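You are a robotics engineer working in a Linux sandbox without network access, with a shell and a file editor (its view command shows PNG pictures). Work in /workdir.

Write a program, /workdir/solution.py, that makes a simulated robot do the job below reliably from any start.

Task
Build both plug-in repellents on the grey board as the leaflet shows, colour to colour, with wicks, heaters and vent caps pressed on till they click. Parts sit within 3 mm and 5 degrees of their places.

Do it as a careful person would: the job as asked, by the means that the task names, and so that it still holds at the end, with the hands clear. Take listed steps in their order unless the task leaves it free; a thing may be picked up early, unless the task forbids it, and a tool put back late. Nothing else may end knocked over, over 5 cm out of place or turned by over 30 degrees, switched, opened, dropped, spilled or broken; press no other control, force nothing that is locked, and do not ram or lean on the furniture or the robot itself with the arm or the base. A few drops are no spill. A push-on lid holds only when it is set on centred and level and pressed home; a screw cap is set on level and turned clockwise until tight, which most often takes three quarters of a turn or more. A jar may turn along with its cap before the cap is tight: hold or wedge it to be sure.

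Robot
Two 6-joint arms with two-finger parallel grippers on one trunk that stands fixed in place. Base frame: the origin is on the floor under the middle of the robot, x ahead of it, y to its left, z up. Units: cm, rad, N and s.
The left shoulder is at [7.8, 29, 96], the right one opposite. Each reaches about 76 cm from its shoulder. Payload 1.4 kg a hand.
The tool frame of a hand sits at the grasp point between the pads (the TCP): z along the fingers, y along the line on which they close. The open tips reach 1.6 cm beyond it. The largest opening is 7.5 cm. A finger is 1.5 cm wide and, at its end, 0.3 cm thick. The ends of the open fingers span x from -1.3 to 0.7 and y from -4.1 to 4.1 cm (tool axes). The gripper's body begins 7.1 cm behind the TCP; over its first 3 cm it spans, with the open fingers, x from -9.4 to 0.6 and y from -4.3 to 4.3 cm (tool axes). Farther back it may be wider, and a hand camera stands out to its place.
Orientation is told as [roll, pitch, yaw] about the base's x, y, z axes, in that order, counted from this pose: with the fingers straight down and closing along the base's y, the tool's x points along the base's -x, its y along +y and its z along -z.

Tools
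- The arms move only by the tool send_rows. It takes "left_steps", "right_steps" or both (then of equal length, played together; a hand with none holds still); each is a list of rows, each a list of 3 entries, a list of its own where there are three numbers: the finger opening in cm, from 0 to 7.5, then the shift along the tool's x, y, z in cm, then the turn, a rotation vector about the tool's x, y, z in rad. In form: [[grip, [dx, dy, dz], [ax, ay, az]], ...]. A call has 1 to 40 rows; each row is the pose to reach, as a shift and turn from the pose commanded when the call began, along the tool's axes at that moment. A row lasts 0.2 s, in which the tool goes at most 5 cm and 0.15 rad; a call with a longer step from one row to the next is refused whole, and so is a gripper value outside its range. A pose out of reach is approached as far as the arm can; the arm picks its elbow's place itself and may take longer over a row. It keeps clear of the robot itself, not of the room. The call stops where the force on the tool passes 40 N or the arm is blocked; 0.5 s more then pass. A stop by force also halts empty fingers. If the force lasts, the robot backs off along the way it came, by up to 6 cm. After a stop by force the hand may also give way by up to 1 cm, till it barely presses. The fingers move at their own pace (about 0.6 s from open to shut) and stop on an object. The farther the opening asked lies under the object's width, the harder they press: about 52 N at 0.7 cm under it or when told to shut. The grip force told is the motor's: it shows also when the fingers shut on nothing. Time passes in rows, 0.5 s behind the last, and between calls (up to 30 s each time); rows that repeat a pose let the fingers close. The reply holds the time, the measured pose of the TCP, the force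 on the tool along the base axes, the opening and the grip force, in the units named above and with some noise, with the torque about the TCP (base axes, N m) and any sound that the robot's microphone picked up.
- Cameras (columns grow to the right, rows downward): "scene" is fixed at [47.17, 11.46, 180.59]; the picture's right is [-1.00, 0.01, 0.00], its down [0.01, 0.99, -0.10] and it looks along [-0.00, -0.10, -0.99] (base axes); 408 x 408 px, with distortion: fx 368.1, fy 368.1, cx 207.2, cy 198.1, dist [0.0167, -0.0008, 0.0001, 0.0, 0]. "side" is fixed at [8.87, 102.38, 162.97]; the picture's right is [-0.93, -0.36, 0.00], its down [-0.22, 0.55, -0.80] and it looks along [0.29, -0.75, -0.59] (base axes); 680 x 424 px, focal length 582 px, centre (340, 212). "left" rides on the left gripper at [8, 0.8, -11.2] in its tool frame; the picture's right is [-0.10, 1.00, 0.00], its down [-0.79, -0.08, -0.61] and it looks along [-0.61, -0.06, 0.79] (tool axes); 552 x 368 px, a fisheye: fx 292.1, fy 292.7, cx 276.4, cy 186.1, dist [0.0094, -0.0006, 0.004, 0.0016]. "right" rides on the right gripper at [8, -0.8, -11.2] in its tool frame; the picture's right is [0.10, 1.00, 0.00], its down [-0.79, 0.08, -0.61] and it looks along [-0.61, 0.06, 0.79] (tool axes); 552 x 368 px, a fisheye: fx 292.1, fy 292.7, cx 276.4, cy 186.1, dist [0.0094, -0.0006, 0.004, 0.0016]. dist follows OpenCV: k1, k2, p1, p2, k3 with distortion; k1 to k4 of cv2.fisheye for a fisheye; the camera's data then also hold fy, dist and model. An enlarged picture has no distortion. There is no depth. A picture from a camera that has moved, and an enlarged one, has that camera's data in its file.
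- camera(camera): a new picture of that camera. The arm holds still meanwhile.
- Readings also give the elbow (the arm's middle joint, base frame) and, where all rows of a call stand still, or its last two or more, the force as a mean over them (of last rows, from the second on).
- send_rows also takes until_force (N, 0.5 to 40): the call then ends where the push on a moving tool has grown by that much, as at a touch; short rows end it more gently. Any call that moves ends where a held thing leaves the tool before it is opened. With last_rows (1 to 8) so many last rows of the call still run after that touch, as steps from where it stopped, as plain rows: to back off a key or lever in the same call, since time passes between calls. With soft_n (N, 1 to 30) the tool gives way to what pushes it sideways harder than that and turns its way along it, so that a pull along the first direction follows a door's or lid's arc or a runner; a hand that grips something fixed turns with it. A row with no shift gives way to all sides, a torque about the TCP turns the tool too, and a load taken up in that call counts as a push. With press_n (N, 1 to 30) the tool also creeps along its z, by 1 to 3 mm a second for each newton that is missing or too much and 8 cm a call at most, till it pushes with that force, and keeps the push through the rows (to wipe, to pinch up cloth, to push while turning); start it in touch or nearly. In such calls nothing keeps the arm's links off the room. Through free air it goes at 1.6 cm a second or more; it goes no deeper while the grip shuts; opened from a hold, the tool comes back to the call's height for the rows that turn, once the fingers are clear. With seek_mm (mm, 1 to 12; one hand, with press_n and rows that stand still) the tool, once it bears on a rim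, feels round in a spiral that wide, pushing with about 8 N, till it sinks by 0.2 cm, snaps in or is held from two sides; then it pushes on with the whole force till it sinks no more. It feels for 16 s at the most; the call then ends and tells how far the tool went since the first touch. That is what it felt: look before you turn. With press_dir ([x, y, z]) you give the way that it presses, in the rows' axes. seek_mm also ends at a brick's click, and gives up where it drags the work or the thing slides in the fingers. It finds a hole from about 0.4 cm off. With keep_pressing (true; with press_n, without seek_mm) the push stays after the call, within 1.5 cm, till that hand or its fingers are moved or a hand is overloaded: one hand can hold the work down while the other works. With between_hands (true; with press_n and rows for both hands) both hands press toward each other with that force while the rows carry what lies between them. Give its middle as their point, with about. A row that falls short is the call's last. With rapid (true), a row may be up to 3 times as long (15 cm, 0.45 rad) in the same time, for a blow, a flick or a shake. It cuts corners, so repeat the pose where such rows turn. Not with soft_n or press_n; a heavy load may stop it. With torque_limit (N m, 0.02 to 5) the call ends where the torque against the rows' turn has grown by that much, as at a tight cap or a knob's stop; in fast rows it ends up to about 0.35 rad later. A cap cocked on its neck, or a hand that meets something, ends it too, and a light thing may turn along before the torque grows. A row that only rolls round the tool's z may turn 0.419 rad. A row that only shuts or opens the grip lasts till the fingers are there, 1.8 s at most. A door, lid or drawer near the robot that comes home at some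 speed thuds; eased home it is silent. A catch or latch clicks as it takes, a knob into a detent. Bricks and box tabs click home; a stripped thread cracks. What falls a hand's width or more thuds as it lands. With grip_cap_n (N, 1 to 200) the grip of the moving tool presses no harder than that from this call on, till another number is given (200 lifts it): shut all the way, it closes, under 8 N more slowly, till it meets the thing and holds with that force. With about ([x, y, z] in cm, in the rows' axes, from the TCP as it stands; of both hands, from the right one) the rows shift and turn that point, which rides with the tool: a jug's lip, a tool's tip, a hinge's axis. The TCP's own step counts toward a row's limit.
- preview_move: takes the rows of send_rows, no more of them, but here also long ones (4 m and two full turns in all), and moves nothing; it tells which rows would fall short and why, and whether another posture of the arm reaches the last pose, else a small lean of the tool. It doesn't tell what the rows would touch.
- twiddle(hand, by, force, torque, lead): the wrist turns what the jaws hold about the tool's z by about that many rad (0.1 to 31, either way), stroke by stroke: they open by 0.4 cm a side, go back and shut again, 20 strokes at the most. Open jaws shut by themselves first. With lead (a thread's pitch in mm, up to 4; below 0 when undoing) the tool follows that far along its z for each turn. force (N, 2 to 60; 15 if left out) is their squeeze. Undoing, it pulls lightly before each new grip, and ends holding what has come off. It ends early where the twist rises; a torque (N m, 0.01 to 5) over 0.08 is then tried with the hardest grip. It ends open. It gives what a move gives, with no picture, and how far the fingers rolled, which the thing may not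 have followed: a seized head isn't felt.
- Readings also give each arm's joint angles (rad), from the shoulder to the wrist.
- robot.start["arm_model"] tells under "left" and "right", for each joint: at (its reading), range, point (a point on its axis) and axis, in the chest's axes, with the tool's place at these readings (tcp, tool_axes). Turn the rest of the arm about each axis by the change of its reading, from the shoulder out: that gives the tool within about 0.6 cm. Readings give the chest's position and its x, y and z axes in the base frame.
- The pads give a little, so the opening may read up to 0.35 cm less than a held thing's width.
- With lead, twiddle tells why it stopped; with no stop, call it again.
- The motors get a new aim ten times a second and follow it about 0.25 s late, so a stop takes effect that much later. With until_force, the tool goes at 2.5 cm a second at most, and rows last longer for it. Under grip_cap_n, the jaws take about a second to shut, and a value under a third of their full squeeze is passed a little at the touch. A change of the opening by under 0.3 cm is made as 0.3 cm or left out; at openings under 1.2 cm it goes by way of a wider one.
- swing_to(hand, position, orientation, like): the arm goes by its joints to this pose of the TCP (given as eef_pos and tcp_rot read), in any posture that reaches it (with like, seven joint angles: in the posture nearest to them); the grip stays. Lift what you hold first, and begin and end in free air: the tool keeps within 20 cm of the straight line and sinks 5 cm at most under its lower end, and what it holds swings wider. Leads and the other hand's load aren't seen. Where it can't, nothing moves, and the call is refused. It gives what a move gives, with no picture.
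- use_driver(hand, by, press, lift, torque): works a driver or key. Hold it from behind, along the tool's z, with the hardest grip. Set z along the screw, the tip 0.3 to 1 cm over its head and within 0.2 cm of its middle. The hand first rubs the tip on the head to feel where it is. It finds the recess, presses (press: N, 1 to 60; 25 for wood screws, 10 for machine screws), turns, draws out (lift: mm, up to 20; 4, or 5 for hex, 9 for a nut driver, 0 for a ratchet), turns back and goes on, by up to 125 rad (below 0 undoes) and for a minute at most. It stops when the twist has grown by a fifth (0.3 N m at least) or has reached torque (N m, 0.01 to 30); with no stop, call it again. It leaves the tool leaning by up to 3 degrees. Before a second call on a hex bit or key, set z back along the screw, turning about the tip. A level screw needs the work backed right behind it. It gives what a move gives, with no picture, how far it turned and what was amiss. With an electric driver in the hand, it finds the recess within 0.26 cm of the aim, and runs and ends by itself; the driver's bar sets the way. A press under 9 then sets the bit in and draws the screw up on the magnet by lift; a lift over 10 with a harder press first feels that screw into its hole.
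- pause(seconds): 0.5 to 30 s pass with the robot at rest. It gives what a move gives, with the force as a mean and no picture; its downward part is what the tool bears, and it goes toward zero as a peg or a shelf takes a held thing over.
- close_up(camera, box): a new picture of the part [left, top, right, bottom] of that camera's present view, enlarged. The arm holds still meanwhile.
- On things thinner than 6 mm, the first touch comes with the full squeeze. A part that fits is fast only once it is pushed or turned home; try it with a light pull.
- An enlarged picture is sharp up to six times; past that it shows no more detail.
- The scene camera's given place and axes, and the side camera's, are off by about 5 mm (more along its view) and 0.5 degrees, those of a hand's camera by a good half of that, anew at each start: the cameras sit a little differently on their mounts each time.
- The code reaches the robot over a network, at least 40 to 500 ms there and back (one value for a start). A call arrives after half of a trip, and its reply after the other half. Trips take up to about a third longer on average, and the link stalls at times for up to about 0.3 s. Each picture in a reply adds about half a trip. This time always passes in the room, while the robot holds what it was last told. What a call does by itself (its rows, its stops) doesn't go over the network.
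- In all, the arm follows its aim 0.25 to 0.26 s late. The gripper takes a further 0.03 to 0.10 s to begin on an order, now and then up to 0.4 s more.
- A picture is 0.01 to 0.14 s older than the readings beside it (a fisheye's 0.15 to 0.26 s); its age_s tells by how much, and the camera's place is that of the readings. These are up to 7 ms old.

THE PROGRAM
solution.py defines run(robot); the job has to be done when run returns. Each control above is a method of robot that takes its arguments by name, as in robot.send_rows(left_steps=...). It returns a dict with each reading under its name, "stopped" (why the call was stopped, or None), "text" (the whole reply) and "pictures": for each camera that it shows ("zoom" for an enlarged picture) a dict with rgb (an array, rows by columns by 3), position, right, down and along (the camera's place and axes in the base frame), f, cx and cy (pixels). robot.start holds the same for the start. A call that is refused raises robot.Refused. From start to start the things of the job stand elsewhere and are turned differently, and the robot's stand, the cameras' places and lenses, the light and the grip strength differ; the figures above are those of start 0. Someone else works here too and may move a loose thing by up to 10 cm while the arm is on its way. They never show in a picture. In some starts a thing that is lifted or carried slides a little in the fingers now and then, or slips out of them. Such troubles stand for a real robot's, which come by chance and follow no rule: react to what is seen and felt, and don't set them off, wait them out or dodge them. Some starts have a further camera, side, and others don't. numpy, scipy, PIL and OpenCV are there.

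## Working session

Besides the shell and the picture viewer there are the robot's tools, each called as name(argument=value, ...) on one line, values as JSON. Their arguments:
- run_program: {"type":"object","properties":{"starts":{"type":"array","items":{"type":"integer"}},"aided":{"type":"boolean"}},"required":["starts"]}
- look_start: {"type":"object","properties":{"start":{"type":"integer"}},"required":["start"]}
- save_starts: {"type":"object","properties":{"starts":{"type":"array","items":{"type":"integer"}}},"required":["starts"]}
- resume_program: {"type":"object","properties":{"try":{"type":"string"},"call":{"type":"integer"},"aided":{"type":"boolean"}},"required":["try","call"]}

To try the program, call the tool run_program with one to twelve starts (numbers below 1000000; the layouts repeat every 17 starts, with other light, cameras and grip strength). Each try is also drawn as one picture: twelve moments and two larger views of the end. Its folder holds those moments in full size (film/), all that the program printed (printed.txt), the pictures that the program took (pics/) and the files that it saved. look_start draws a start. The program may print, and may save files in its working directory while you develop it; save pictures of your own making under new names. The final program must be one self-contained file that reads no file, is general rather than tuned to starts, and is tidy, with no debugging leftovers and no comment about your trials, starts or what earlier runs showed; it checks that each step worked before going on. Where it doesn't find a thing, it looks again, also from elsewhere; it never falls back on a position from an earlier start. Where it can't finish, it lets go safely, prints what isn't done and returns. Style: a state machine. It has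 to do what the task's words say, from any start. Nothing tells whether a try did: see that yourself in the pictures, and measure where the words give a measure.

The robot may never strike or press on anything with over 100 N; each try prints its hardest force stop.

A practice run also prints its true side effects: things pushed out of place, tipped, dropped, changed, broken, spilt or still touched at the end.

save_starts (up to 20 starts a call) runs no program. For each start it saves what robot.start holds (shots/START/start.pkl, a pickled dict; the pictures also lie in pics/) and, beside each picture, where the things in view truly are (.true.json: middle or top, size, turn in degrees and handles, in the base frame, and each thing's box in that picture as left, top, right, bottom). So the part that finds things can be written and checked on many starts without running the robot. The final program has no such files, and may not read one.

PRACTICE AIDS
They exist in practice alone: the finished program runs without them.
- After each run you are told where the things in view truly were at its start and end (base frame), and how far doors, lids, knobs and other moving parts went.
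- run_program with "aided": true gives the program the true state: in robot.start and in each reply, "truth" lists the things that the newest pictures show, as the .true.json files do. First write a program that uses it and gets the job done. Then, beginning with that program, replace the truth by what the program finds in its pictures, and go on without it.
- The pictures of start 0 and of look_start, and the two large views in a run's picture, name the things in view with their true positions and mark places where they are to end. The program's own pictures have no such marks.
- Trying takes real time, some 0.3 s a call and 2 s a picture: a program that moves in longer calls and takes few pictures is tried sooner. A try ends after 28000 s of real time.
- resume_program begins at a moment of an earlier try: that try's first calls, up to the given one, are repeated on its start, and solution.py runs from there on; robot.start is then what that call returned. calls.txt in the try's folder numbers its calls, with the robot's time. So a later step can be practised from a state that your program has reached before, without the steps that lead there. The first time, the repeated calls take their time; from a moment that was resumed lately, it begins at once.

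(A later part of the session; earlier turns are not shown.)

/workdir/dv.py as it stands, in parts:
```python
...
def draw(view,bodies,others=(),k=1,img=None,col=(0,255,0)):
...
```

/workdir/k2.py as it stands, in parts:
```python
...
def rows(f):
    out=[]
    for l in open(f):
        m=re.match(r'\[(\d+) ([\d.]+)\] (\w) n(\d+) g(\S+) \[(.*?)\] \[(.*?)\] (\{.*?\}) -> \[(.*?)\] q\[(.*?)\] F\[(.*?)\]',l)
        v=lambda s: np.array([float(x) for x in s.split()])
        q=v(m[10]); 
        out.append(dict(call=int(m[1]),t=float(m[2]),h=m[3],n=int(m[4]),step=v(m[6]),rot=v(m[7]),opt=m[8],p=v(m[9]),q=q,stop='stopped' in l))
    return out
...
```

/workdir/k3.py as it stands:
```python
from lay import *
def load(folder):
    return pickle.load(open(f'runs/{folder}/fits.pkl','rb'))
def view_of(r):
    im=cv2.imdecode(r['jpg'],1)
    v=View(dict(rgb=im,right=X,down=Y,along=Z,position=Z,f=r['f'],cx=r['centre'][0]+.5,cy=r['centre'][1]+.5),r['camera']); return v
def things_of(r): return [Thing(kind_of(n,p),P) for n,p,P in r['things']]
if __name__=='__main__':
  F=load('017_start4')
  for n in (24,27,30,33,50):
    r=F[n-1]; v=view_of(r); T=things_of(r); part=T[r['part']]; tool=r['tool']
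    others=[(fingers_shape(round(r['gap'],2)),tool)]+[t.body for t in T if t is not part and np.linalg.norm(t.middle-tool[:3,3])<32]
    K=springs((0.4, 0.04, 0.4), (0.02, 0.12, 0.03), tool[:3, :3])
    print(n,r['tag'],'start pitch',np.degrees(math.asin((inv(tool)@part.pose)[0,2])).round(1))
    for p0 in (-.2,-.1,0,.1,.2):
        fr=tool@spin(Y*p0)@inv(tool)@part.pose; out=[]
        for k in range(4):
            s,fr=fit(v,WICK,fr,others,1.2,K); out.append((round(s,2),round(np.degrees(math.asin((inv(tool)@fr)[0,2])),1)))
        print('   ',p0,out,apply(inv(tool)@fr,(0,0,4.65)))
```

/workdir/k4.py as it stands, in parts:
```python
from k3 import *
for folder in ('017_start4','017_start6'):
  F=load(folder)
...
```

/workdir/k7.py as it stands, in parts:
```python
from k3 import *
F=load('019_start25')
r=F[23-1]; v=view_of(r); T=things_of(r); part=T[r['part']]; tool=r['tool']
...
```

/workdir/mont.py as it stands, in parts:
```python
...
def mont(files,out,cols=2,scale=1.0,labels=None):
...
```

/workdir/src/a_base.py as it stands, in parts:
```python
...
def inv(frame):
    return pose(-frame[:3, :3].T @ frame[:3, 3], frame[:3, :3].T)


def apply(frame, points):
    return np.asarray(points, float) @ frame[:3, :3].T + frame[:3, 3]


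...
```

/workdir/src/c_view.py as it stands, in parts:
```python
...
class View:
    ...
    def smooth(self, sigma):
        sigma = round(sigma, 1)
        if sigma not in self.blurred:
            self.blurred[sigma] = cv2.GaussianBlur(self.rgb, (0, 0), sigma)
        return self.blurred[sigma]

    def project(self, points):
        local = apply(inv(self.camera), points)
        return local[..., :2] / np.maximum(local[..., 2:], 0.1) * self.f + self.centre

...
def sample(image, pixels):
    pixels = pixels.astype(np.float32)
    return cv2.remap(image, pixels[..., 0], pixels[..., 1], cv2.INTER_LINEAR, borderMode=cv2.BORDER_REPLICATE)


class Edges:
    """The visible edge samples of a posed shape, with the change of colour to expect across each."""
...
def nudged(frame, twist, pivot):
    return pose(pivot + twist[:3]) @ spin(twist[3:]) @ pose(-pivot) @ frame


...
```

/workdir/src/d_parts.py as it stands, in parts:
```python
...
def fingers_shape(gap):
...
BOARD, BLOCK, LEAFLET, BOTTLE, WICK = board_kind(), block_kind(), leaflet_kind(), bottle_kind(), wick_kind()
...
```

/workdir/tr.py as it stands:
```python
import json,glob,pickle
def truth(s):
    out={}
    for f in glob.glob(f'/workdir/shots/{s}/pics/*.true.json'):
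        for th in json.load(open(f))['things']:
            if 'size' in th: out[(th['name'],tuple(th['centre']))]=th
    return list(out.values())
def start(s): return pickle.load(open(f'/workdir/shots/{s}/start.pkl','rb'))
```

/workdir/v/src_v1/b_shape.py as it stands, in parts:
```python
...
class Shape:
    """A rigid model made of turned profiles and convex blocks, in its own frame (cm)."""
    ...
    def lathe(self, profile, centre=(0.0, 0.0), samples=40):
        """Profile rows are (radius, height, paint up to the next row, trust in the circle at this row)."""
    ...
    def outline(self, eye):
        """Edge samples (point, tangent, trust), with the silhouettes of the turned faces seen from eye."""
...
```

View /tmp/m.png

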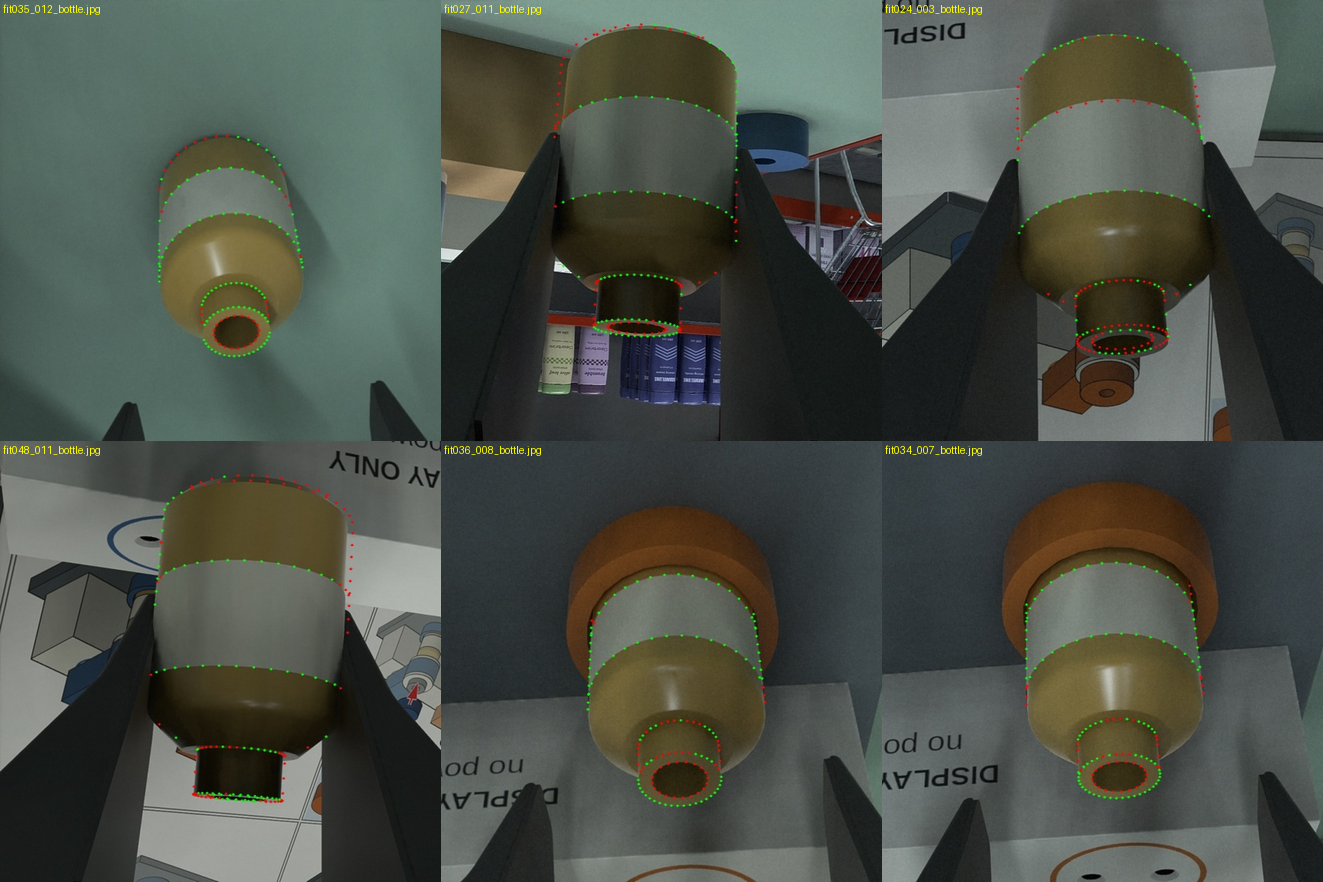

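```bash
cd /workdir && python3 - <<'EOF'
import tr
for t in tr.truth(0):
    print(t['name'],t.get('size'))
EOF
cat > k8.py <<'EOF'
from k3 import *
from scipy.optimize import least_squares
from scipy.sparse import lil_matrix
names='rb zb R l0 l1 RL zs rs1 zs1 rs2 zs2 zn rn H rh'.split()
p0=np.array([1.6,0.2,1.8,1.62,3.42,1.8,3.8,1.715,4.04,1.05,4.5,4.6,0.795,5.4,0.535])
def shape_of(p):
    rb,zb,R,l0,l1,RL,zs,rs1,zs1,rs2,zs2,zn,rn,H,rh=p
    return Shape().lathe([(0,0,'amber',0),(rb,0,'amber',1),(R,zb,'amber',1),(R,l0,'white',0),(RL,l0,'white',1),(RL,l1,'amber',1),(R,l1,'amber',0),(R,zs,'amber',0),(rs1,zs1,'amber',0),
        (rs2,zs2,'amber',0),(rn,zn,'amber',1),(rn,H,'amber',1),(rh,H,'hole',1),(rh,4.0,'hole',0),(0,4.0,'hole',0)])
data=[]
for folder in ('017_start4','017_start6','019_start17','019_start25'):
    F=load(folder)
    for r,nx in zip(F,F[1:]+[None]):
        if r['tag']!='bottle' or r['f']<560: continue
        if nx is not None and nx['tag']=='bottle' and np.allclose(nx['camera'],r['camera']) and nx['f']==r['f']: continue
        if folder=='019_start25' and r['n']>40: continue
        T=things_of(r); m=apply(r['frame'],BOTTLE.middle); part=min([t for t in T if t.kind is BOTTLE],key=lambda t:np.linalg.norm(t.middle-m))
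        others=[(fingers_shape(round(r['gap'],2)),r['tool'])]+[t.body for t in T if t is not part and np.linalg.norm(t.middle-r['tool'][:3,3])<32]
        data.append([view_of(r),r['frame'],others,folder,r['n']])
print(len(data))
def strongest(view,e,reach):
    offs=np.arange(-reach-1,reach+1.1,.5); along=e.across[:,None,::-1]*[1,-1]; sp=e.pixels[:,None]+offs[:,None]*e.across[:,None]
    im=np.log(view.smooth(0.9)+8); prof=sum(sample(im,sp+k*along) for k in (-2,0,2))/3
    sl=np.linalg.norm(prof[:,2:]-prof[:,:-2],axis=-1); b=(sl[:,1:-1]*np.exp(-.5*(offs[2:-2]/reach)**2)).argmax(1)+1; i=np.arange(len(b))
    l,m,r=sl[i,b-1],sl[i,b],sl[i,b+1]; ok=(m>=l)&(m>=r)&(m>0.03)
    return offs[b+1]+.5*np.clip(.5*(l-r)/np.minimum(l-2*m+r,-1e-9),-1,1),ok
p=p0.copy()
for reach in (9,7,5,3,3,2):
    sh=shape_of(p); obs=[]
    for d in data:
        v,fr,oth=d[:3]; e=Edges(v,sh,fr,oth); o,ok=strongest(v,e,reach)
        obs.append((e.index[ok],(e.pixels+o[:,None]*e.across)[ok],e.across[ok]))
    def res(q,i,s):
        v,fr=data[i][:2]; fr=nudged(fr,q,apply(fr,BOTTLE.middle)); rows=s.outline(apply(inv(fr),v.camera[:3,3])); idx,t,a=obs[i]
        if len(rows)!=N[i]: return np.zeros(len(idx))+np.nan
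        return ((v.project(apply(fr,rows[idx,:3]))-t)*a).sum(1)
    N=[len(sh.outline(apply(inv(d[1]),d[0].camera[:3,3]))) for d in data]
    shs=[shape_of(p+1e-4*np.eye(len(p))[k]) for k in range(len(p))]
    n=len(p)+6*len(data); Hs=np.zeros((n,n)); g=np.zeros(n); allr=[]
    for i in range(len(data)):
        r0=res(np.zeros(6),i,sh); Jm=np.zeros((len(r0),n))
        for k in range(len(p)): Jm[:,k]=np.nan_to_num((res(np.zeros(6),i,shs[k])-r0)/1e-4)
        for k in range(6): Jm[:,len(p)+6*i+k]=(res(1e-4*np.eye(6)[k],i,sh)-r0)/1e-4
        w=1/(1+(r0/(0.4*reach))**2)**2; Hs+=Jm.T*w@Jm; g+=Jm.T@(w*r0); allr.append(r0)
    pr=np.r_[np.full(len(p),1/0.1**2),np.tile([1,1,1,100,100,100],len(data))]; pr[names.index('H')]=1e9
    g[:len(p)]+=pr[:len(p)]*(p-p0)
    dx=-np.linalg.solve(Hs+np.diag(pr),g); p=p+dx[:len(p)]
    for i,d in enumerate(data): d[1]=nudged(d[1],dx[len(p)+6*i:][:6],apply(d[1],BOTTLE.middle))
    print(reach,np.median(np.abs(np.concatenate(allr))).round(2),dict(zip(names,p.round(3).tolist())))
sh=shape_of(p); sel=[d for d in data if d[0].f>900][::3][:6]
mont([draw(d[0],[(sh,d[1])],d[2]) for d in sel],'/tmp/m.png',3,0.8,[f'{d[3]} {d[4]}' for d in sel])
pickle.dump((p,[(d[1],d[3],d[4]) for d in data]),open('/tmp/bot.pkl','wb'))
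EOF
python3 k8.py
```

```text
repellent board [22.0, 12.5, 6.4]
refill bottle [3.6, 3.6, 5.4]
refill bottle [3.6, 3.6, 5.4]
wick plug [2.3, 2.3, 7.1]
orange heater [5.0, 9.4, 5.6]
orange vent cap [4.2, 4.2, 1.7]
wick plug [2.3, 2.3, 7.1]
blue heater [5.0, 9.4, 5.6]
blue vent cap [4.2, 4.2, 1.7]
parts block [6.0, 17.0, 4.7]
parts block [6.0, 17.0, 4.7]
46
9 0.88 {'rb': 1.573, 'zb': 0.207, 'R': 1.788, 'l0': 1.61, 'l1': 3.414, 'RL': 1.804, 'zs': 3.8, 'rs1': 1.716, 'zs1': 4.041, 'rs2': 1.1, 'zs2': 4.573, 'zn': 4.599, 'rn': 0.792, 'H': 5.4, 'rh': 0.525}
7 0.52 {'rb': 1.543, 'zb': 0.223, 'R': 1.778, 'l0': 1.618, 'l1': 3.417, 'RL': 1.799, 'zs': 3.8, 'rs1': 1.724, 'zs1': 4.051, 'rs2': 1.106, 'zs2': 4.565, 'zn': 4.607, 'rn': 0.789, 'H': 5.4, 'rh': 0.522}
5 0.45 {'rb': 1.537, 'zb': 0.226, 'R': 1.776, 'l0': 1.622, 'l1': 3.425, 'RL': 1.796, 'zs': 3.845, 'rs1': 1.727, 'zs1': 4.053, 'rs2': 1.102, 'zs2': 4.562, 'zn': 4.611, 'rn': 0.787, 'H': 5.4, 'rh': 0.52}
3 0.35 {'rb': 1.554, 'zb': 0.219, 'R': 1.78, 'l0': 1.617, 'l1': 3.426, 'RL': 1.801, 'zs': 3.8, 'rs1': 1.723, 'zs1': 4.05, 'rs2': 1.103, 'zs2': 4.565, 'zn': 4.609, 'rn': 0.789, 'H': 5.4, 'rh': 0.521}
3 0.3 {'rb': 1.571, 'zb': 0.212, 'R': 1.785, 'l0': 1.611, 'l1': 3.425, 'RL': 1.805, 'zs': 3.8, 'rs1': 1.723, 'zs1': 4.05, 'rs2': 1.105, 'zs2': 4.566, 'zn': 4.607, 'rn': 0.791, 'H': 5.4, 'rh': 0.522}
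2 0.19 {'rb': 1.58, 'zb': 0.208, 'R': 1.788, 'l0': 1.608, 'l1': 3.424, 'RL': 1.809, 'zs': 3.8, 'rs1': 1.723, 'zs1': 4.04, 'rs2': 1.106, 'zs2': 4.567, 'zn': 4.606, 'rn': 0.793, 'H': 5.4, 'rh': 0.523}
```

View /tmp/m.png

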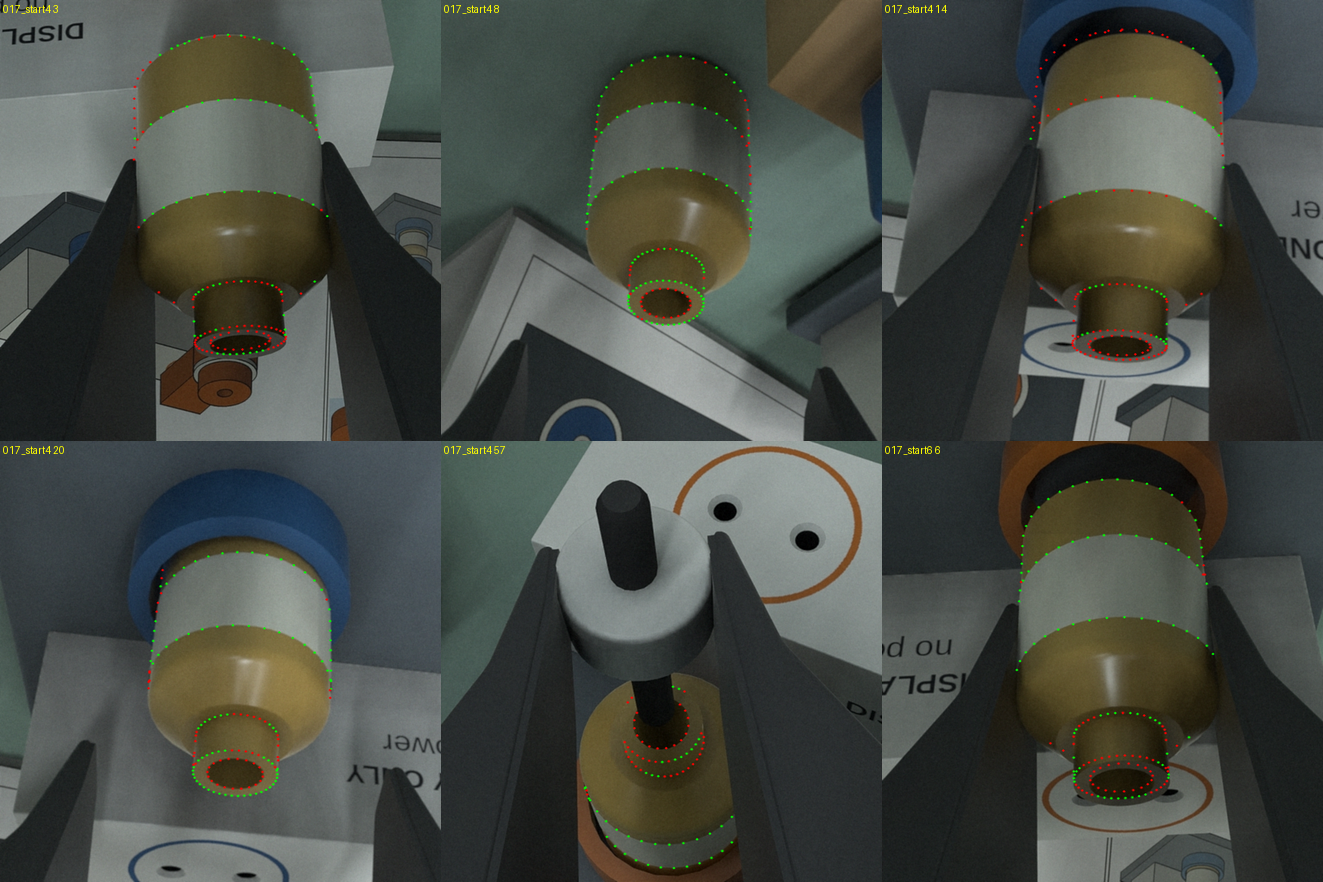

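```bash
cd /workdir && wc -l src/*.py && cat build.sh ed.py && cat src/a_base.py
```

```text
  167 src/a_base.py
  101 src/b_shape.py
  188 src/c_view.py
  214 src/d_parts.py
  135 src/e_find.py
  230 src/f_plan.py
  208 src/g_arm.py
  146 src/h_room.py
  429 src/i_job.py
 1818 total
#!/bin/sh
# ./build.sh | ./build.sh final | ./build.sh FOLDER CALL [experiment.py]
cd /workdir
if [ "$1" = final ]; then cat src/*.py | grep -v '# DEV$' > solution.py
elif [ -n "$1" ]; then (cat src/*.py h_dev.py; echo "RESUME = ('$1', $2)"; [ -n "$3" ] && cat $3) > solution.py
else (cat src/*.py h_dev.py; echo "RESUME = None") > solution.py; fi
python3 -m py_compile solution.py
def sub(f,a,b):
    s=open(f).read(); assert s.count(a)==1,(f,a,s.count(a)); open(f,'w').write(s.replace(a,b))
def cut(f,a,b,new):
    s=open(f).read(); i=s.index(a); j=s.index(b,i) if b else len(s); open(f,'w').write(s[:i]+new+s[j:])
J='src/i_job.py'; A='src/g_arm.py'; P='src/f_plan.py'; R='src/h_room.py'; D='src/d_parts.py'; E='src/e_find.py'; C='src/c_view.py'; B='src/a_base.py'
import collections
import contextlib
import functools
import itertools
import math

import cv2
import numpy as np
from scipy.spatial import ConvexHull
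from scipy.spatial.transform import Rotation

X, Y, Z = np.eye(3)
HANDS = ("left", "right")


# ---------------------------------------------------------------- rigid poses

def turn(vector):
    return cv2.Rodrigues(np.asarray(vector, float))[0]


def turn_of(matrix):
    return Rotation.from_matrix(matrix[:3, :3]).as_rotvec()


def pose(position=(0, 0, 0), axes=None):
    out = np.eye(4)
    out[:3, 3] = position
    if axes is not None:
        out[:3, :3] = axes
    return out


def spin(vector):
    return pose(axes=turn(vector))


def inv(frame):
    return pose(-frame[:3, :3].T @ frame[:3, 3], frame[:3, :3].T)


def apply(frame, points):
    return np.asarray(points, float) @ frame[:3, :3].T + frame[:3, 3]


def placed(frames, points):
    return np.einsum("...ij,pj->...pi", frames[..., :3, :3], points) + frames[..., None, :3, 3]


def unit(vector):
    vector = np.asarray(vector, float)
    return vector / np.maximum(np.linalg.norm(vector, axis=-1, keepdims=True), 1e-12)


def twisted(frames, shift, twist):
    """Poses moved by shift and turned in place by twist."""
    out = np.array(frames)
    out[..., :3, 3] += shift
    out[..., :3, :3] = twist @ out[..., :3, :3]
    return out


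def shifted(frames, shift):
    return twisted(frames, shift, np.eye(3))


def angle_between(one, other):
    return np.linalg.norm(turn_of(one @ inv(other)))


def distance_between(one, other):
    return np.linalg.norm(one[:3, 3] - other[:3, 3])


def between(start, end, part):
    return twisted(start, part * (end - start)[:3, 3], turn(part * turn_of(end @ inv(start))))


def hand_axes(heading, tilt):
    """Tool axes with the fingers leaning from straight down towards the heading, away from the camera."""
    return turn(Z * heading) @ turn(-Y * tilt) @ np.diag([-1.0, 1.0, -1.0])


# ---------------------------------------------------------------- arm kinematics

BASE = {"left": np.array([6.0, 30.0, 96.0]), "right": np.array([6.0, -30.0, 96.0])}
OUTWARD = {"left": 1.0, "right": -1.0}
SHOULDER, UPPER, FORE, FORE_BEND, WRIST = 2.0, 26.4, 25.224, 0.2402, 7.38
WRIST_IN_TOOL = np.array([-4.39, 0.0, -16.65])
LOW = np.array([-2.58, -1.535, 0.24, -1.535, -1.535, -2.059])
HIGH = np.array([2.58, 2.059, 3.054, 1.535, 1.535, 2.059])
STIFFNESS = np.array([200.0, 350.0, 230.0, 15.0, 15.0, 9.0])


def forward(hand, q):
    """Tool poses for one or many rows of joint angles: heading, shoulder, elbow, wrist pitch, wrist yaw, roll."""
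    rows = np.atleast_2d(q)
    pitch = rows[:, 1:4].sum(1)
    axes = (Rotation.from_euler("ZYX", np.c_[rows[:, 0], pitch, rows[:, 4]])
            * Rotation.from_rotvec(rows[:, 5:] * Z)).as_matrix()
    tools = np.tile(np.eye(4), (len(rows), 1, 1))
    tools[:, :3, :3], tools[:, :3, 3] = axes, arm_points(hand, rows)[:, -1] - axes @ WRIST_IN_TOOL
    return tools.reshape(*np.shape(q)[:-1], 4, 4)


def arm_points(hand, q):
    """Two points along the forearm, the wrist's pitch joint and its yaw joint."""
    angles = np.stack([q[..., 1], q[..., 1] + q[..., 2] - FORE_BEND, q[..., 1:4].sum(-1)], -1)
    lengths = np.array([[UPPER, FORE * part, WRIST * end] for part, end in ((0.4, 0), (0.7, 0), (1, 0), (1, 1))]).T
    reach, rise = SHOULDER + np.sin(angles) @ lengths, np.cos(angles) @ lengths
    return BASE[hand] + np.stack([reach * np.cos(q[..., :1]), reach * np.sin(q[..., :1]), rise], -1)


def bend_to(reach, rise):
    """The shoulder and elbow angles that put the wrist's pitch joint there."""
    bend = np.arccos(np.clip((reach ** 2 + rise ** 2 - UPPER ** 2 - FORE ** 2) / (2 * UPPER * FORE), -1, 1))
    return np.arctan2(reach, rise) - np.arctan2(FORE * np.sin(bend), UPPER + FORE * np.cos(bend)), bend + FORE_BEND


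def inverse(hand, tools):
    """Joint angles for one or many tool poses, and how far (rad) they stay from the arm's limits."""
    axes = tools[..., :3, :3]
    wrist = tools[..., :3, 3] + axes @ WRIST_IN_TOOL - BASE[hand]
    heading = np.arctan2(wrist[..., 1], wrist[..., 0])
    cos, sin = np.cos(heading), np.sin(heading)
    ahead = cos[..., None] * axes[..., 0, :] + sin[..., None] * axes[..., 1, :]
    aside = -sin[..., None] * axes[..., 0, :] + cos[..., None] * axes[..., 1, :]
    pitch = np.mod(np.arctan2(ahead[..., 2], axes[..., 2, 2]) + 0.8, 2 * np.pi) - 0.8
    yaw = -np.arcsin(np.clip(aside[..., 2], -1, 1))
    roll = np.arctan2(aside[..., 0], aside[..., 1])
    reach = np.hypot(wrist[..., 0], wrist[..., 1]) - SHOULDER - WRIST * np.sin(pitch)
    rise = wrist[..., 2] - WRIST * np.cos(pitch)
    shoulder, elbow = bend_to(reach, rise)
    q = np.stack([heading, shoulder, elbow, pitch - shoulder - elbow, yaw, roll], -1)
    room = np.minimum(q - LOW, HIGH - q)
    room[..., 2] = np.minimum((UPPER + FORE - np.hypot(reach, rise)) / 10.0, HIGH[2] - elbow)
    room[..., 4] -= 0.15
    return q, room.min(-1)


def yielding(hand, tool, point, force):
    """The step, in the tool's frame, by which a force (N) at a point of the tool bends the soft joints."""
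    q = inverse(hand, tool)[0]
    here, local = forward(hand, q), apply(inv(tool), point)
    slopes = (placed(forward(hand, q + 1e-4 * np.eye(6)), local[None])[:, 0] - apply(here, local)) / 1e-2
    return inv(here) @ forward(hand, q + slopes @ force / STIFFNESS)


def tool_pose(reply, hand):
    axes = Rotation.from_euler("xyz", reply[hand + "_tcp_rot"]).as_matrix() @ np.diag([-1.0, 1.0, -1.0])
    return pose(reply[hand + "_eef_pos"], axes)


class Limb:
    """An arm's kinematics in the frame of the room's model; shift and twist tell how far its readings are off that."""

    def __init__(self, hand):
        self.hand, self.shift, self.twist = hand, np.zeros(3), np.eye(3)

    def as_read(self, tools):
        return twisted(tools, -self.shift, self.twist.T)

    def as_true(self, tools):
        return twisted(tools, self.shift, self.twist)

    def joints(self, tools):
        return inverse(self.hand, self.as_read(tools))
```

```bash
cd /workdir && cat src/b_shape.py src/c_view.py
```

```text
# ---------------------------------------------------------------- shapes that can be ray-cast and outlined

PALETTE = {"table": (105, 135, 115), "white": (172, 176, 174), "plate": (62, 70, 78), "grey": (72, 80, 86),
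           "black": (33, 34, 33), "orange": (150, 85, 38), "blue": (44, 78, 118), "amber": (130, 108, 52),
           "wood": (135, 103, 62), "steel": (130, 130, 130), "hole": (22, 22, 22), "ink": (60, 60, 60),
           "unknown": (100, 105, 105)}
PAINT = {name: index for index, name in enumerate(PALETTE)}
TONES = np.log(np.array(list(PALETTE.values()), float) + 8.0)
CORNERS = np.array([[x, y, z] for x in (0, 1) for y in (0, 1) for z in (0, 1)])


class Shape:
    """A rigid model made of turned profiles and convex blocks, in its own frame (cm)."""

    def __init__(self):
        self.cones = np.zeros((0, 8))
        self.blocks = []
        self.marks = np.zeros((0, 7))

    def lathe(self, profile, centre=(0.0, 0.0), samples=40):
        """Profile rows are (radius, height, paint up to the next row, trust in the circle at this row)."""
        angle = np.arange(samples) * 2 * np.pi / samples
        out = np.stack([np.cos(angle), np.sin(angle), 0 * angle], 1)
        for (r0, z0, paint, trust), following in zip(profile, profile[1:] + [None]):
            if following:
                self.cones = np.vstack([self.cones, [*centre, r0, z0, *following[:2], PAINT[paint], 1.0]])
            if trust:
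                ring = np.c_[out * r0 + [*centre, z0], np.cross(Z, out), np.full(samples, trust)]
                self.marks = np.vstack([self.marks, ring[::1 if r0 > 0.7 else 2 if r0 > 0.35 else 4]])
        return self

    def line(self, start, end, trust, samples):
        start, end = np.asarray(start, float), np.asarray(end, float)
        part = (np.arange(samples)[:, None] + 0.5) / samples
        rows = np.c_[start + part * (end - start), np.tile([*unit(end - start), trust], (samples, 1))]
        self.marks = np.vstack([self.marks, rows])
        return self

    def block(self, points, paint):
        """The convex hull of the points."""
        planes = np.unique(ConvexHull(points).equations.round(5), axis=0)
        self.blocks.append((planes, PAINT[paint], np.asarray(points, float)))
        return self

    def box(self, low, high, paint, trust=1.0, samples=(12, 12, 4)):
        points = np.asarray(low) + CORNERS * (np.asarray(high) - low)
        for index, corner in enumerate(CORNERS):
            for axis in np.flatnonzero(corner == 0):
                self.line(points[index], points[index + (4, 2, 1)[axis]], trust, samples[axis])
        return self.block(points, paint)

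    def outline(self, eye):
        """Edge samples (point, tangent, trust), with the silhouettes of the turned faces seen from eye."""
        cx, cy, r0, z0, r1, z1 = self.cones[np.abs(self.cones[:, 3] - self.cones[:, 5]) > 0.25, :6].T
        away = np.hypot(eye[0] - cx, eye[1] - cy)
        ratio = (r0 + (r1 - r0) / (z1 - z0) * (eye[2] - z0)) / np.maximum(away, 1e-6)
        rows = [self.marks]
        for side in (-1, 1):
            angle = np.arctan2(eye[1] - cy, eye[0] - cx) + side * np.arccos(np.clip(ratio, -1, 1))
            start = np.stack([cx + r0 * np.cos(angle), cy + r0 * np.sin(angle), z0], 1)
            end = np.stack([cx + r1 * np.cos(angle), cy + r1 * np.sin(angle), z1], 1)
            count = np.clip(np.round(np.abs(z1 - z0) * 4), 2, 14).astype(int)
            which = np.repeat(np.arange(len(count)), count)
            part = ((np.arange(len(which)) - (np.cumsum(count) - count)[which] + 0.5) / count[which])[:, None]
            rows.append(np.c_[(start[which] + part * (end - start)[which]), unit(end - start)[which],
                              np.abs(ratio[which]) < 1])
        return np.vstack(rows)

    def cast(self, eye, rays):
        """Depth, paint and normal of the first face that each unit ray from eye meets."""
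        depth, paint, normal = np.full(len(rays), np.inf), np.zeros(len(rays), int), np.zeros((len(rays), 3))
        dx, dy, dz = rays.T[:, :, None]
        with np.errstate(divide="ignore", invalid="ignore"):
            if len(self.cones):
                cx, cy, r0, z0, r1, z1, paints, _ = self.cones.T
                ox, oy, oz = eye[0] - cx, eye[1] - cy, eye[2] - z0
                flat = np.abs(z1 - z0) < 1e-6
                slope = np.where(flat, 0.0, (r1 - r0) / (z1 - z0))
                a = dx ** 2 + dy ** 2 - (slope * dz) ** 2
                b = ox * dx + oy * dy - (r0 + slope * oz) * slope * dz
                root = np.sqrt(b ** 2 - a * (ox ** 2 + oy ** 2 - (r0 + slope * oz) ** 2))
                hits = -oz / dz
                radius = np.hypot(ox + hits * dx, oy + hits * dy)
                hits = np.where(flat & (hits > 0) & ((radius - r0) * (radius - r1) <= 0), hits, np.inf)
                for t in ((-b - root) / a, (-b + root) / a):
                    z = oz + t * dz
                    hits = np.where(~flat & (t > 0) & (z * (z - z1 + z0) <= 0) & (t < hits), t, hits)
                first = hits.argmin(1)
                depth, paint = hits.min(1), paints[first].astype(int)
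                out = (eye + np.minimum(depth, 1e3)[:, None] * rays)[:, :2] - self.cones[first, :2]
                normal = np.where(flat[first, None], Z, unit(np.c_[unit(out), -slope[first]]))
            for planes, colour, _ in self.blocks:
                speed = rays @ planes[:, :3].T
                t = -(planes[:, :3] @ eye + planes[:, 3]) / speed
                enter = np.where(speed < 0, t, -np.inf)
                near = enter.max(1)
                hit = (near < np.where(speed >= 0, t, np.inf).min(1)) & (near > 0) & (near < depth)
                depth[hit], paint[hit], normal[hit] = near[hit], colour, planes[enter.argmax(1)[hit], :3]
        return depth, paint, normal * -np.sign((normal * rays).sum(1))[:, None]


# ---------------------------------------------------------------- fitting shapes to pictures

TABLE_Z = 74.0


class View:
    """An undistorted picture with the camera's pose (x right, y down, z along the view)."""

    def __init__(self, picture, camera=None):
        axes = np.array([picture["right"], picture["down"], picture["along"]], float).T
        self.camera = pose(picture["position"], Rotation.from_matrix(axes).as_matrix()) if camera is None else camera
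        self.f = float(picture["f"])
        self.centre = np.array([picture["cx"], picture["cy"]], float) - 0.5
        self.rgb = np.asarray(picture["rgb"], np.float32)
        self.size = np.array(self.rgb.shape[1::-1])
        self.blurred = {}

    def smooth(self, sigma):
        sigma = round(sigma, 1)
        if sigma not in self.blurred:
            self.blurred[sigma] = cv2.GaussianBlur(self.rgb, (0, 0), sigma)
        return self.blurred[sigma]

    def project(self, points):
        local = apply(inv(self.camera), points)
        return local[..., :2] / np.maximum(local[..., 2:], 0.1) * self.f + self.centre

    def rays(self, pixels):
        flat = (np.asarray(pixels, float) - self.centre) / self.f
        return unit(np.concatenate([flat, np.ones_like(flat[..., :1])], -1)) @ self.camera[:3, :3].T

    def on_level(self, pixels, height):
        rays = self.rays(pixels)
        return self.camera[:3, 3] + rays * (height - self.camera[2, 3]) / np.minimum(rays[..., 2:], -1e-3)

    def inside(self, pixels, margin=2):
        return ((pixels >= margin) & (pixels <= self.size - 1 - margin)).all(-1)

    def cast(self, bodies, pixels):
        """What a list of (shape, pose) shows at these pixels: depth, paint, normal."""
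        eye, rays = self.camera[:3, 3], self.rays(pixels)
        depth, paint = np.full(len(rays), np.inf), np.full(len(rays), PAINT["table"])
        normal = np.tile(Z, (len(rays), 1))
        for shape, frame in bodies:
            d, p, n = shape.cast(apply(inv(frame), eye), rays @ frame[:3, :3])
            hit = d < depth
            depth[hit], paint[hit], normal[hit] = d[hit], p[hit], n[hit] @ frame[:3, :3].T
        return depth, paint, normal


def sample(image, pixels):
    pixels = pixels.astype(np.float32)
    return cv2.remap(image, pixels[..., 0], pixels[..., 1], cv2.INTER_LINEAR, borderMode=cv2.BORDER_REPLICATE)


class Edges:
    """The visible edge samples of a posed shape, with the change of colour to expect across each."""

    def __init__(self, view, shape, frame, others=(), gap=1.2):
        eye = view.camera[:3, 3]
        rows = shape.outline(apply(inv(frame), eye))
        points = apply(frame, rows[:, :3])
        pixels = view.project(points)
        index = np.flatnonzero((rows[:, 6] > 0) & view.inside(pixels, 3))
        points, pixels = points[index], pixels[index]
        across = unit(view.project(points + 0.01 * rows[index, 3:6] @ frame[:3, :3].T) - pixels)[:, ::-1] * [1, -1]
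        sides = np.r_[pixels - gap * across, pixels + gap * across]
        depth, paint, normal = view.cast([(shape, frame), *others], sides)
        depth, paint, normal = depth.reshape(2, -1), paint.reshape(2, -1), normal.reshape(2, -1, 3)
        distance = np.linalg.norm(points - eye, axis=1)
        slack = 0.12 + np.sqrt(5 * gap * distance / view.f)
        free = view.cast([(shape, frame), *others], pixels)[0] > distance - 0.08
        seen = free & (np.abs(depth.min(0) - distance) < slack)
        step = (paint[0] != paint[1]) | ((normal[0] * normal[1]).sum(1) < 0.8)
        shade = 0.22 * np.clip(normal[..., 2] - 1, -2.0, 0)
        change = TONES[paint[1]] - TONES[paint[0]] + (shade[1] - shade[0])[:, None]
        keep = seen & step
        self.index, self.local = index[keep], rows[index[keep], :3]
        self.pixels, self.across, self.change = pixels[keep], across[keep], change[keep]
        self.plain = (paint[0] == paint[1])[keep]
        self.vague = (paint == PAINT["unknown"]).any(0)[keep]
        self.trust = rows[index[keep], 6] * np.where(self.plain, 0.6, 1.0)

    def __len__(self):
        return len(self.index)

    def agreement(self, change):
        """How well (0..1) changes of log colour, one row of them per sample, fit the expected ones."""
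        light, wanted = change.mean(-1), self.change.mean(-1)[:, None]
        hue, wanted_hue = change - light[..., None], (self.change - wanted)[:, None]
        size = np.linalg.norm(wanted_hue, axis=-1)
        along = (hue * wanted_hue).sum(-1) / np.maximum(size, 1e-6) ** 2
        stray = np.linalg.norm(hue - np.clip(along, 0, 1.4)[..., None] * wanted_hue, axis=-1)
        by_hue = np.clip(along / 0.5, -1, 1) * np.minimum(size / 0.2, 1)
        signed = np.clip(light * np.sign(wanted) / np.maximum(0.45 * np.abs(wanted), 0.1), -1, 1)
        sure = np.clip(np.abs(wanted) / 0.5, 0, 1)
        by_light = sure * signed + (1 - sure) * np.minimum(np.abs(light) / 0.15, 0.8)
        share = np.minimum(size / 0.3, 0.85)
        fit = np.clip(share * by_hue + (1 - share) * by_light, 0, 1)
        fit /= 1 + (stray / (0.12 + 0.3 * size + 0.15 * np.abs(light))) ** 4
        return np.where(self.vague[:, None], np.minimum(np.linalg.norm(change, axis=-1) / 0.4, 0.6), fit)


def slide(view, shape, frame, others, reach, grain):
    """Slides the outline over the picture by up to reach (cm); gives the best score and pose.

    grain (cm) is the step of the search, and about as much as the outline may be wrong in shape."""
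    edges = Edges(view, shape, frame, others)
    if len(edges) < 12:
        return 0.0, frame
    middle = apply(frame, edges.local.mean(0))
    scale = view.f / apply(inv(view.camera), middle)[2]
    step = max(grain * scale, 1.0)
    count = int(np.ceil(reach * scale / step))
    shifts = step * np.stack(np.meshgrid(*[np.arange(-count, count + 1)] * 2), -1).reshape(-1, 2)
    shifts = shifts[np.linalg.norm(shifts, axis=1) <= (count + 0.5) * step]
    image = np.log(view.smooth(0.5 * step) + 8.0)
    spots, side = edges.pixels[:, None] + shifts, step * edges.across[:, None]
    fit = edges.agreement(sample(image, spots + side) - sample(image, spots - side)) * view.inside(spots)
    scores = edges.trust @ fit / edges.trust.sum()
    best = (scores - 0.04 * (shifts ** 2).sum(1) / (reach * scale) ** 2).argmax()
    before, after = view.rays(view.project(middle) + [[0, 0], shifts[best]])
    swing = pose(view.camera[:3, 3]) @ spin(np.cross(before, after)) @ pose(-view.camera[:3, 3])
    return scores[best], swing @ frame


def find_edges(view, edges, reach):
    """For each sample, the offset (px) across the edge to the likeliest picture edge, and its likelihood."""
    step = max(reach / 10.0, 0.5)
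    half = max(int(round(1.6 / step)), 1)
    offsets = step * np.arange(-int(reach / step) - half - 1, int(reach / step) + half + 2)
    along = edges.across[:, None, ::-1] * [1, -1]
    spots = edges.pixels[:, None] + offsets[:, None] * edges.across[:, None]
    image = view.smooth(max(0.7, 0.6 * step))
    profile = sum(sample(image, spots + k * along) for k in (-1.5, 0, 1.5)) / 3
    slope = np.linalg.norm(profile[:, 2:] - profile[:, :-2], axis=-1)
    slope = slope[:, half - 1:slope.shape[1] - half + 1]
    logs = np.log(profile + 8.0)
    fit = edges.agreement(logs[:, 2 * half:] - logs[:, :-2 * half])[:, 1:-1]
    left, middle, right = slope[:, :-2], slope[:, 1:-1], slope[:, 2:]
    offsets = offsets[half + 1:-half - 1]
    fit = fit * ((middle >= left) & (middle > right)) * view.inside(spots[:, half + 1:-half - 1])
    rows = np.arange(len(fit))
    best = (fit * middle ** 0.3 * np.exp(-0.7 * (offsets / reach) ** 2)).argmax(1)
    left, middle, right = left[rows, best], middle[rows, best], right[rows, best]
    fine = 0.5 * (left - right) / np.minimum(left - 2 * middle + right, -1e-6)
    return offsets[best] + step * np.clip(fine, -1, 1), fit[rows, best]


def nudged(frame, twist, pivot):
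    return pose(pivot + twist[:3]) @ spin(twist[3:]) @ pose(-pivot) @ frame


def springs(shifts, turns, axes=np.eye(3)):
    """The stiffness that ties a fit to its prior pose, from the standard deviations along and about these axes."""
    both = np.kron(np.eye(2), axes)
    return both / np.r_[np.broadcast_to(shifts, 3), np.broadcast_to(turns, 3)] ** 2 @ both.T


def refine(view, shape, frame, others, prior, stiffness, reaches):
    """Fits the pose to the picture's edges. Gives the share of the outline that fits, and the pose."""
    share = 0.0
    for reach in reaches:
        edges = Edges(view, shape, frame, others)
        if len(edges) < 12:
            return 0.0, frame
        middle = edges.local.mean(0)
        scale = view.f / apply(inv(view.camera) @ frame, middle)[2]
        reach = max(reach * scale, 2.0)
        offsets, fit = find_edges(view, edges, reach)
        targets = edges.pixels + offsets[:, None] * edges.across
        noise = max(0.12 * reach, 0.5)
        for width in (4.0, 2.5, 1.5, 1.5):
            points, pivot = apply(frame, edges.local), apply(frame, middle)
            local = apply(inv(view.camera), points)
            slope = np.c_[edges.across, -(edges.across * local[:, :2]).sum(1) / local[:, 2]] * view.f / local[:, 2:]
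            slope = slope @ view.camera[:3, :3].T
            jacobian = np.c_[slope, np.cross(points - pivot, slope)]
            error = ((targets - view.project(points)) * edges.across).sum(1)
            weight = edges.trust * fit / (1 + (error / (width * noise)) ** 2) ** 2 / (3 * noise) ** 2
            back = np.r_[apply(prior, middle) - pivot, turn_of(prior @ inv(frame))]
            twist = np.linalg.solve(jacobian.T * weight @ jacobian + stiffness,
                                    jacobian.T @ (weight * error) + stiffness @ back)
            frame = nudged(frame, twist, pivot)
        share = float(edges.trust @ (np.minimum(fit / 0.6, 1) * (np.abs(error) < 1.2 + 0.012 * scale)) / edges.trust.sum())
    return share, frame
```

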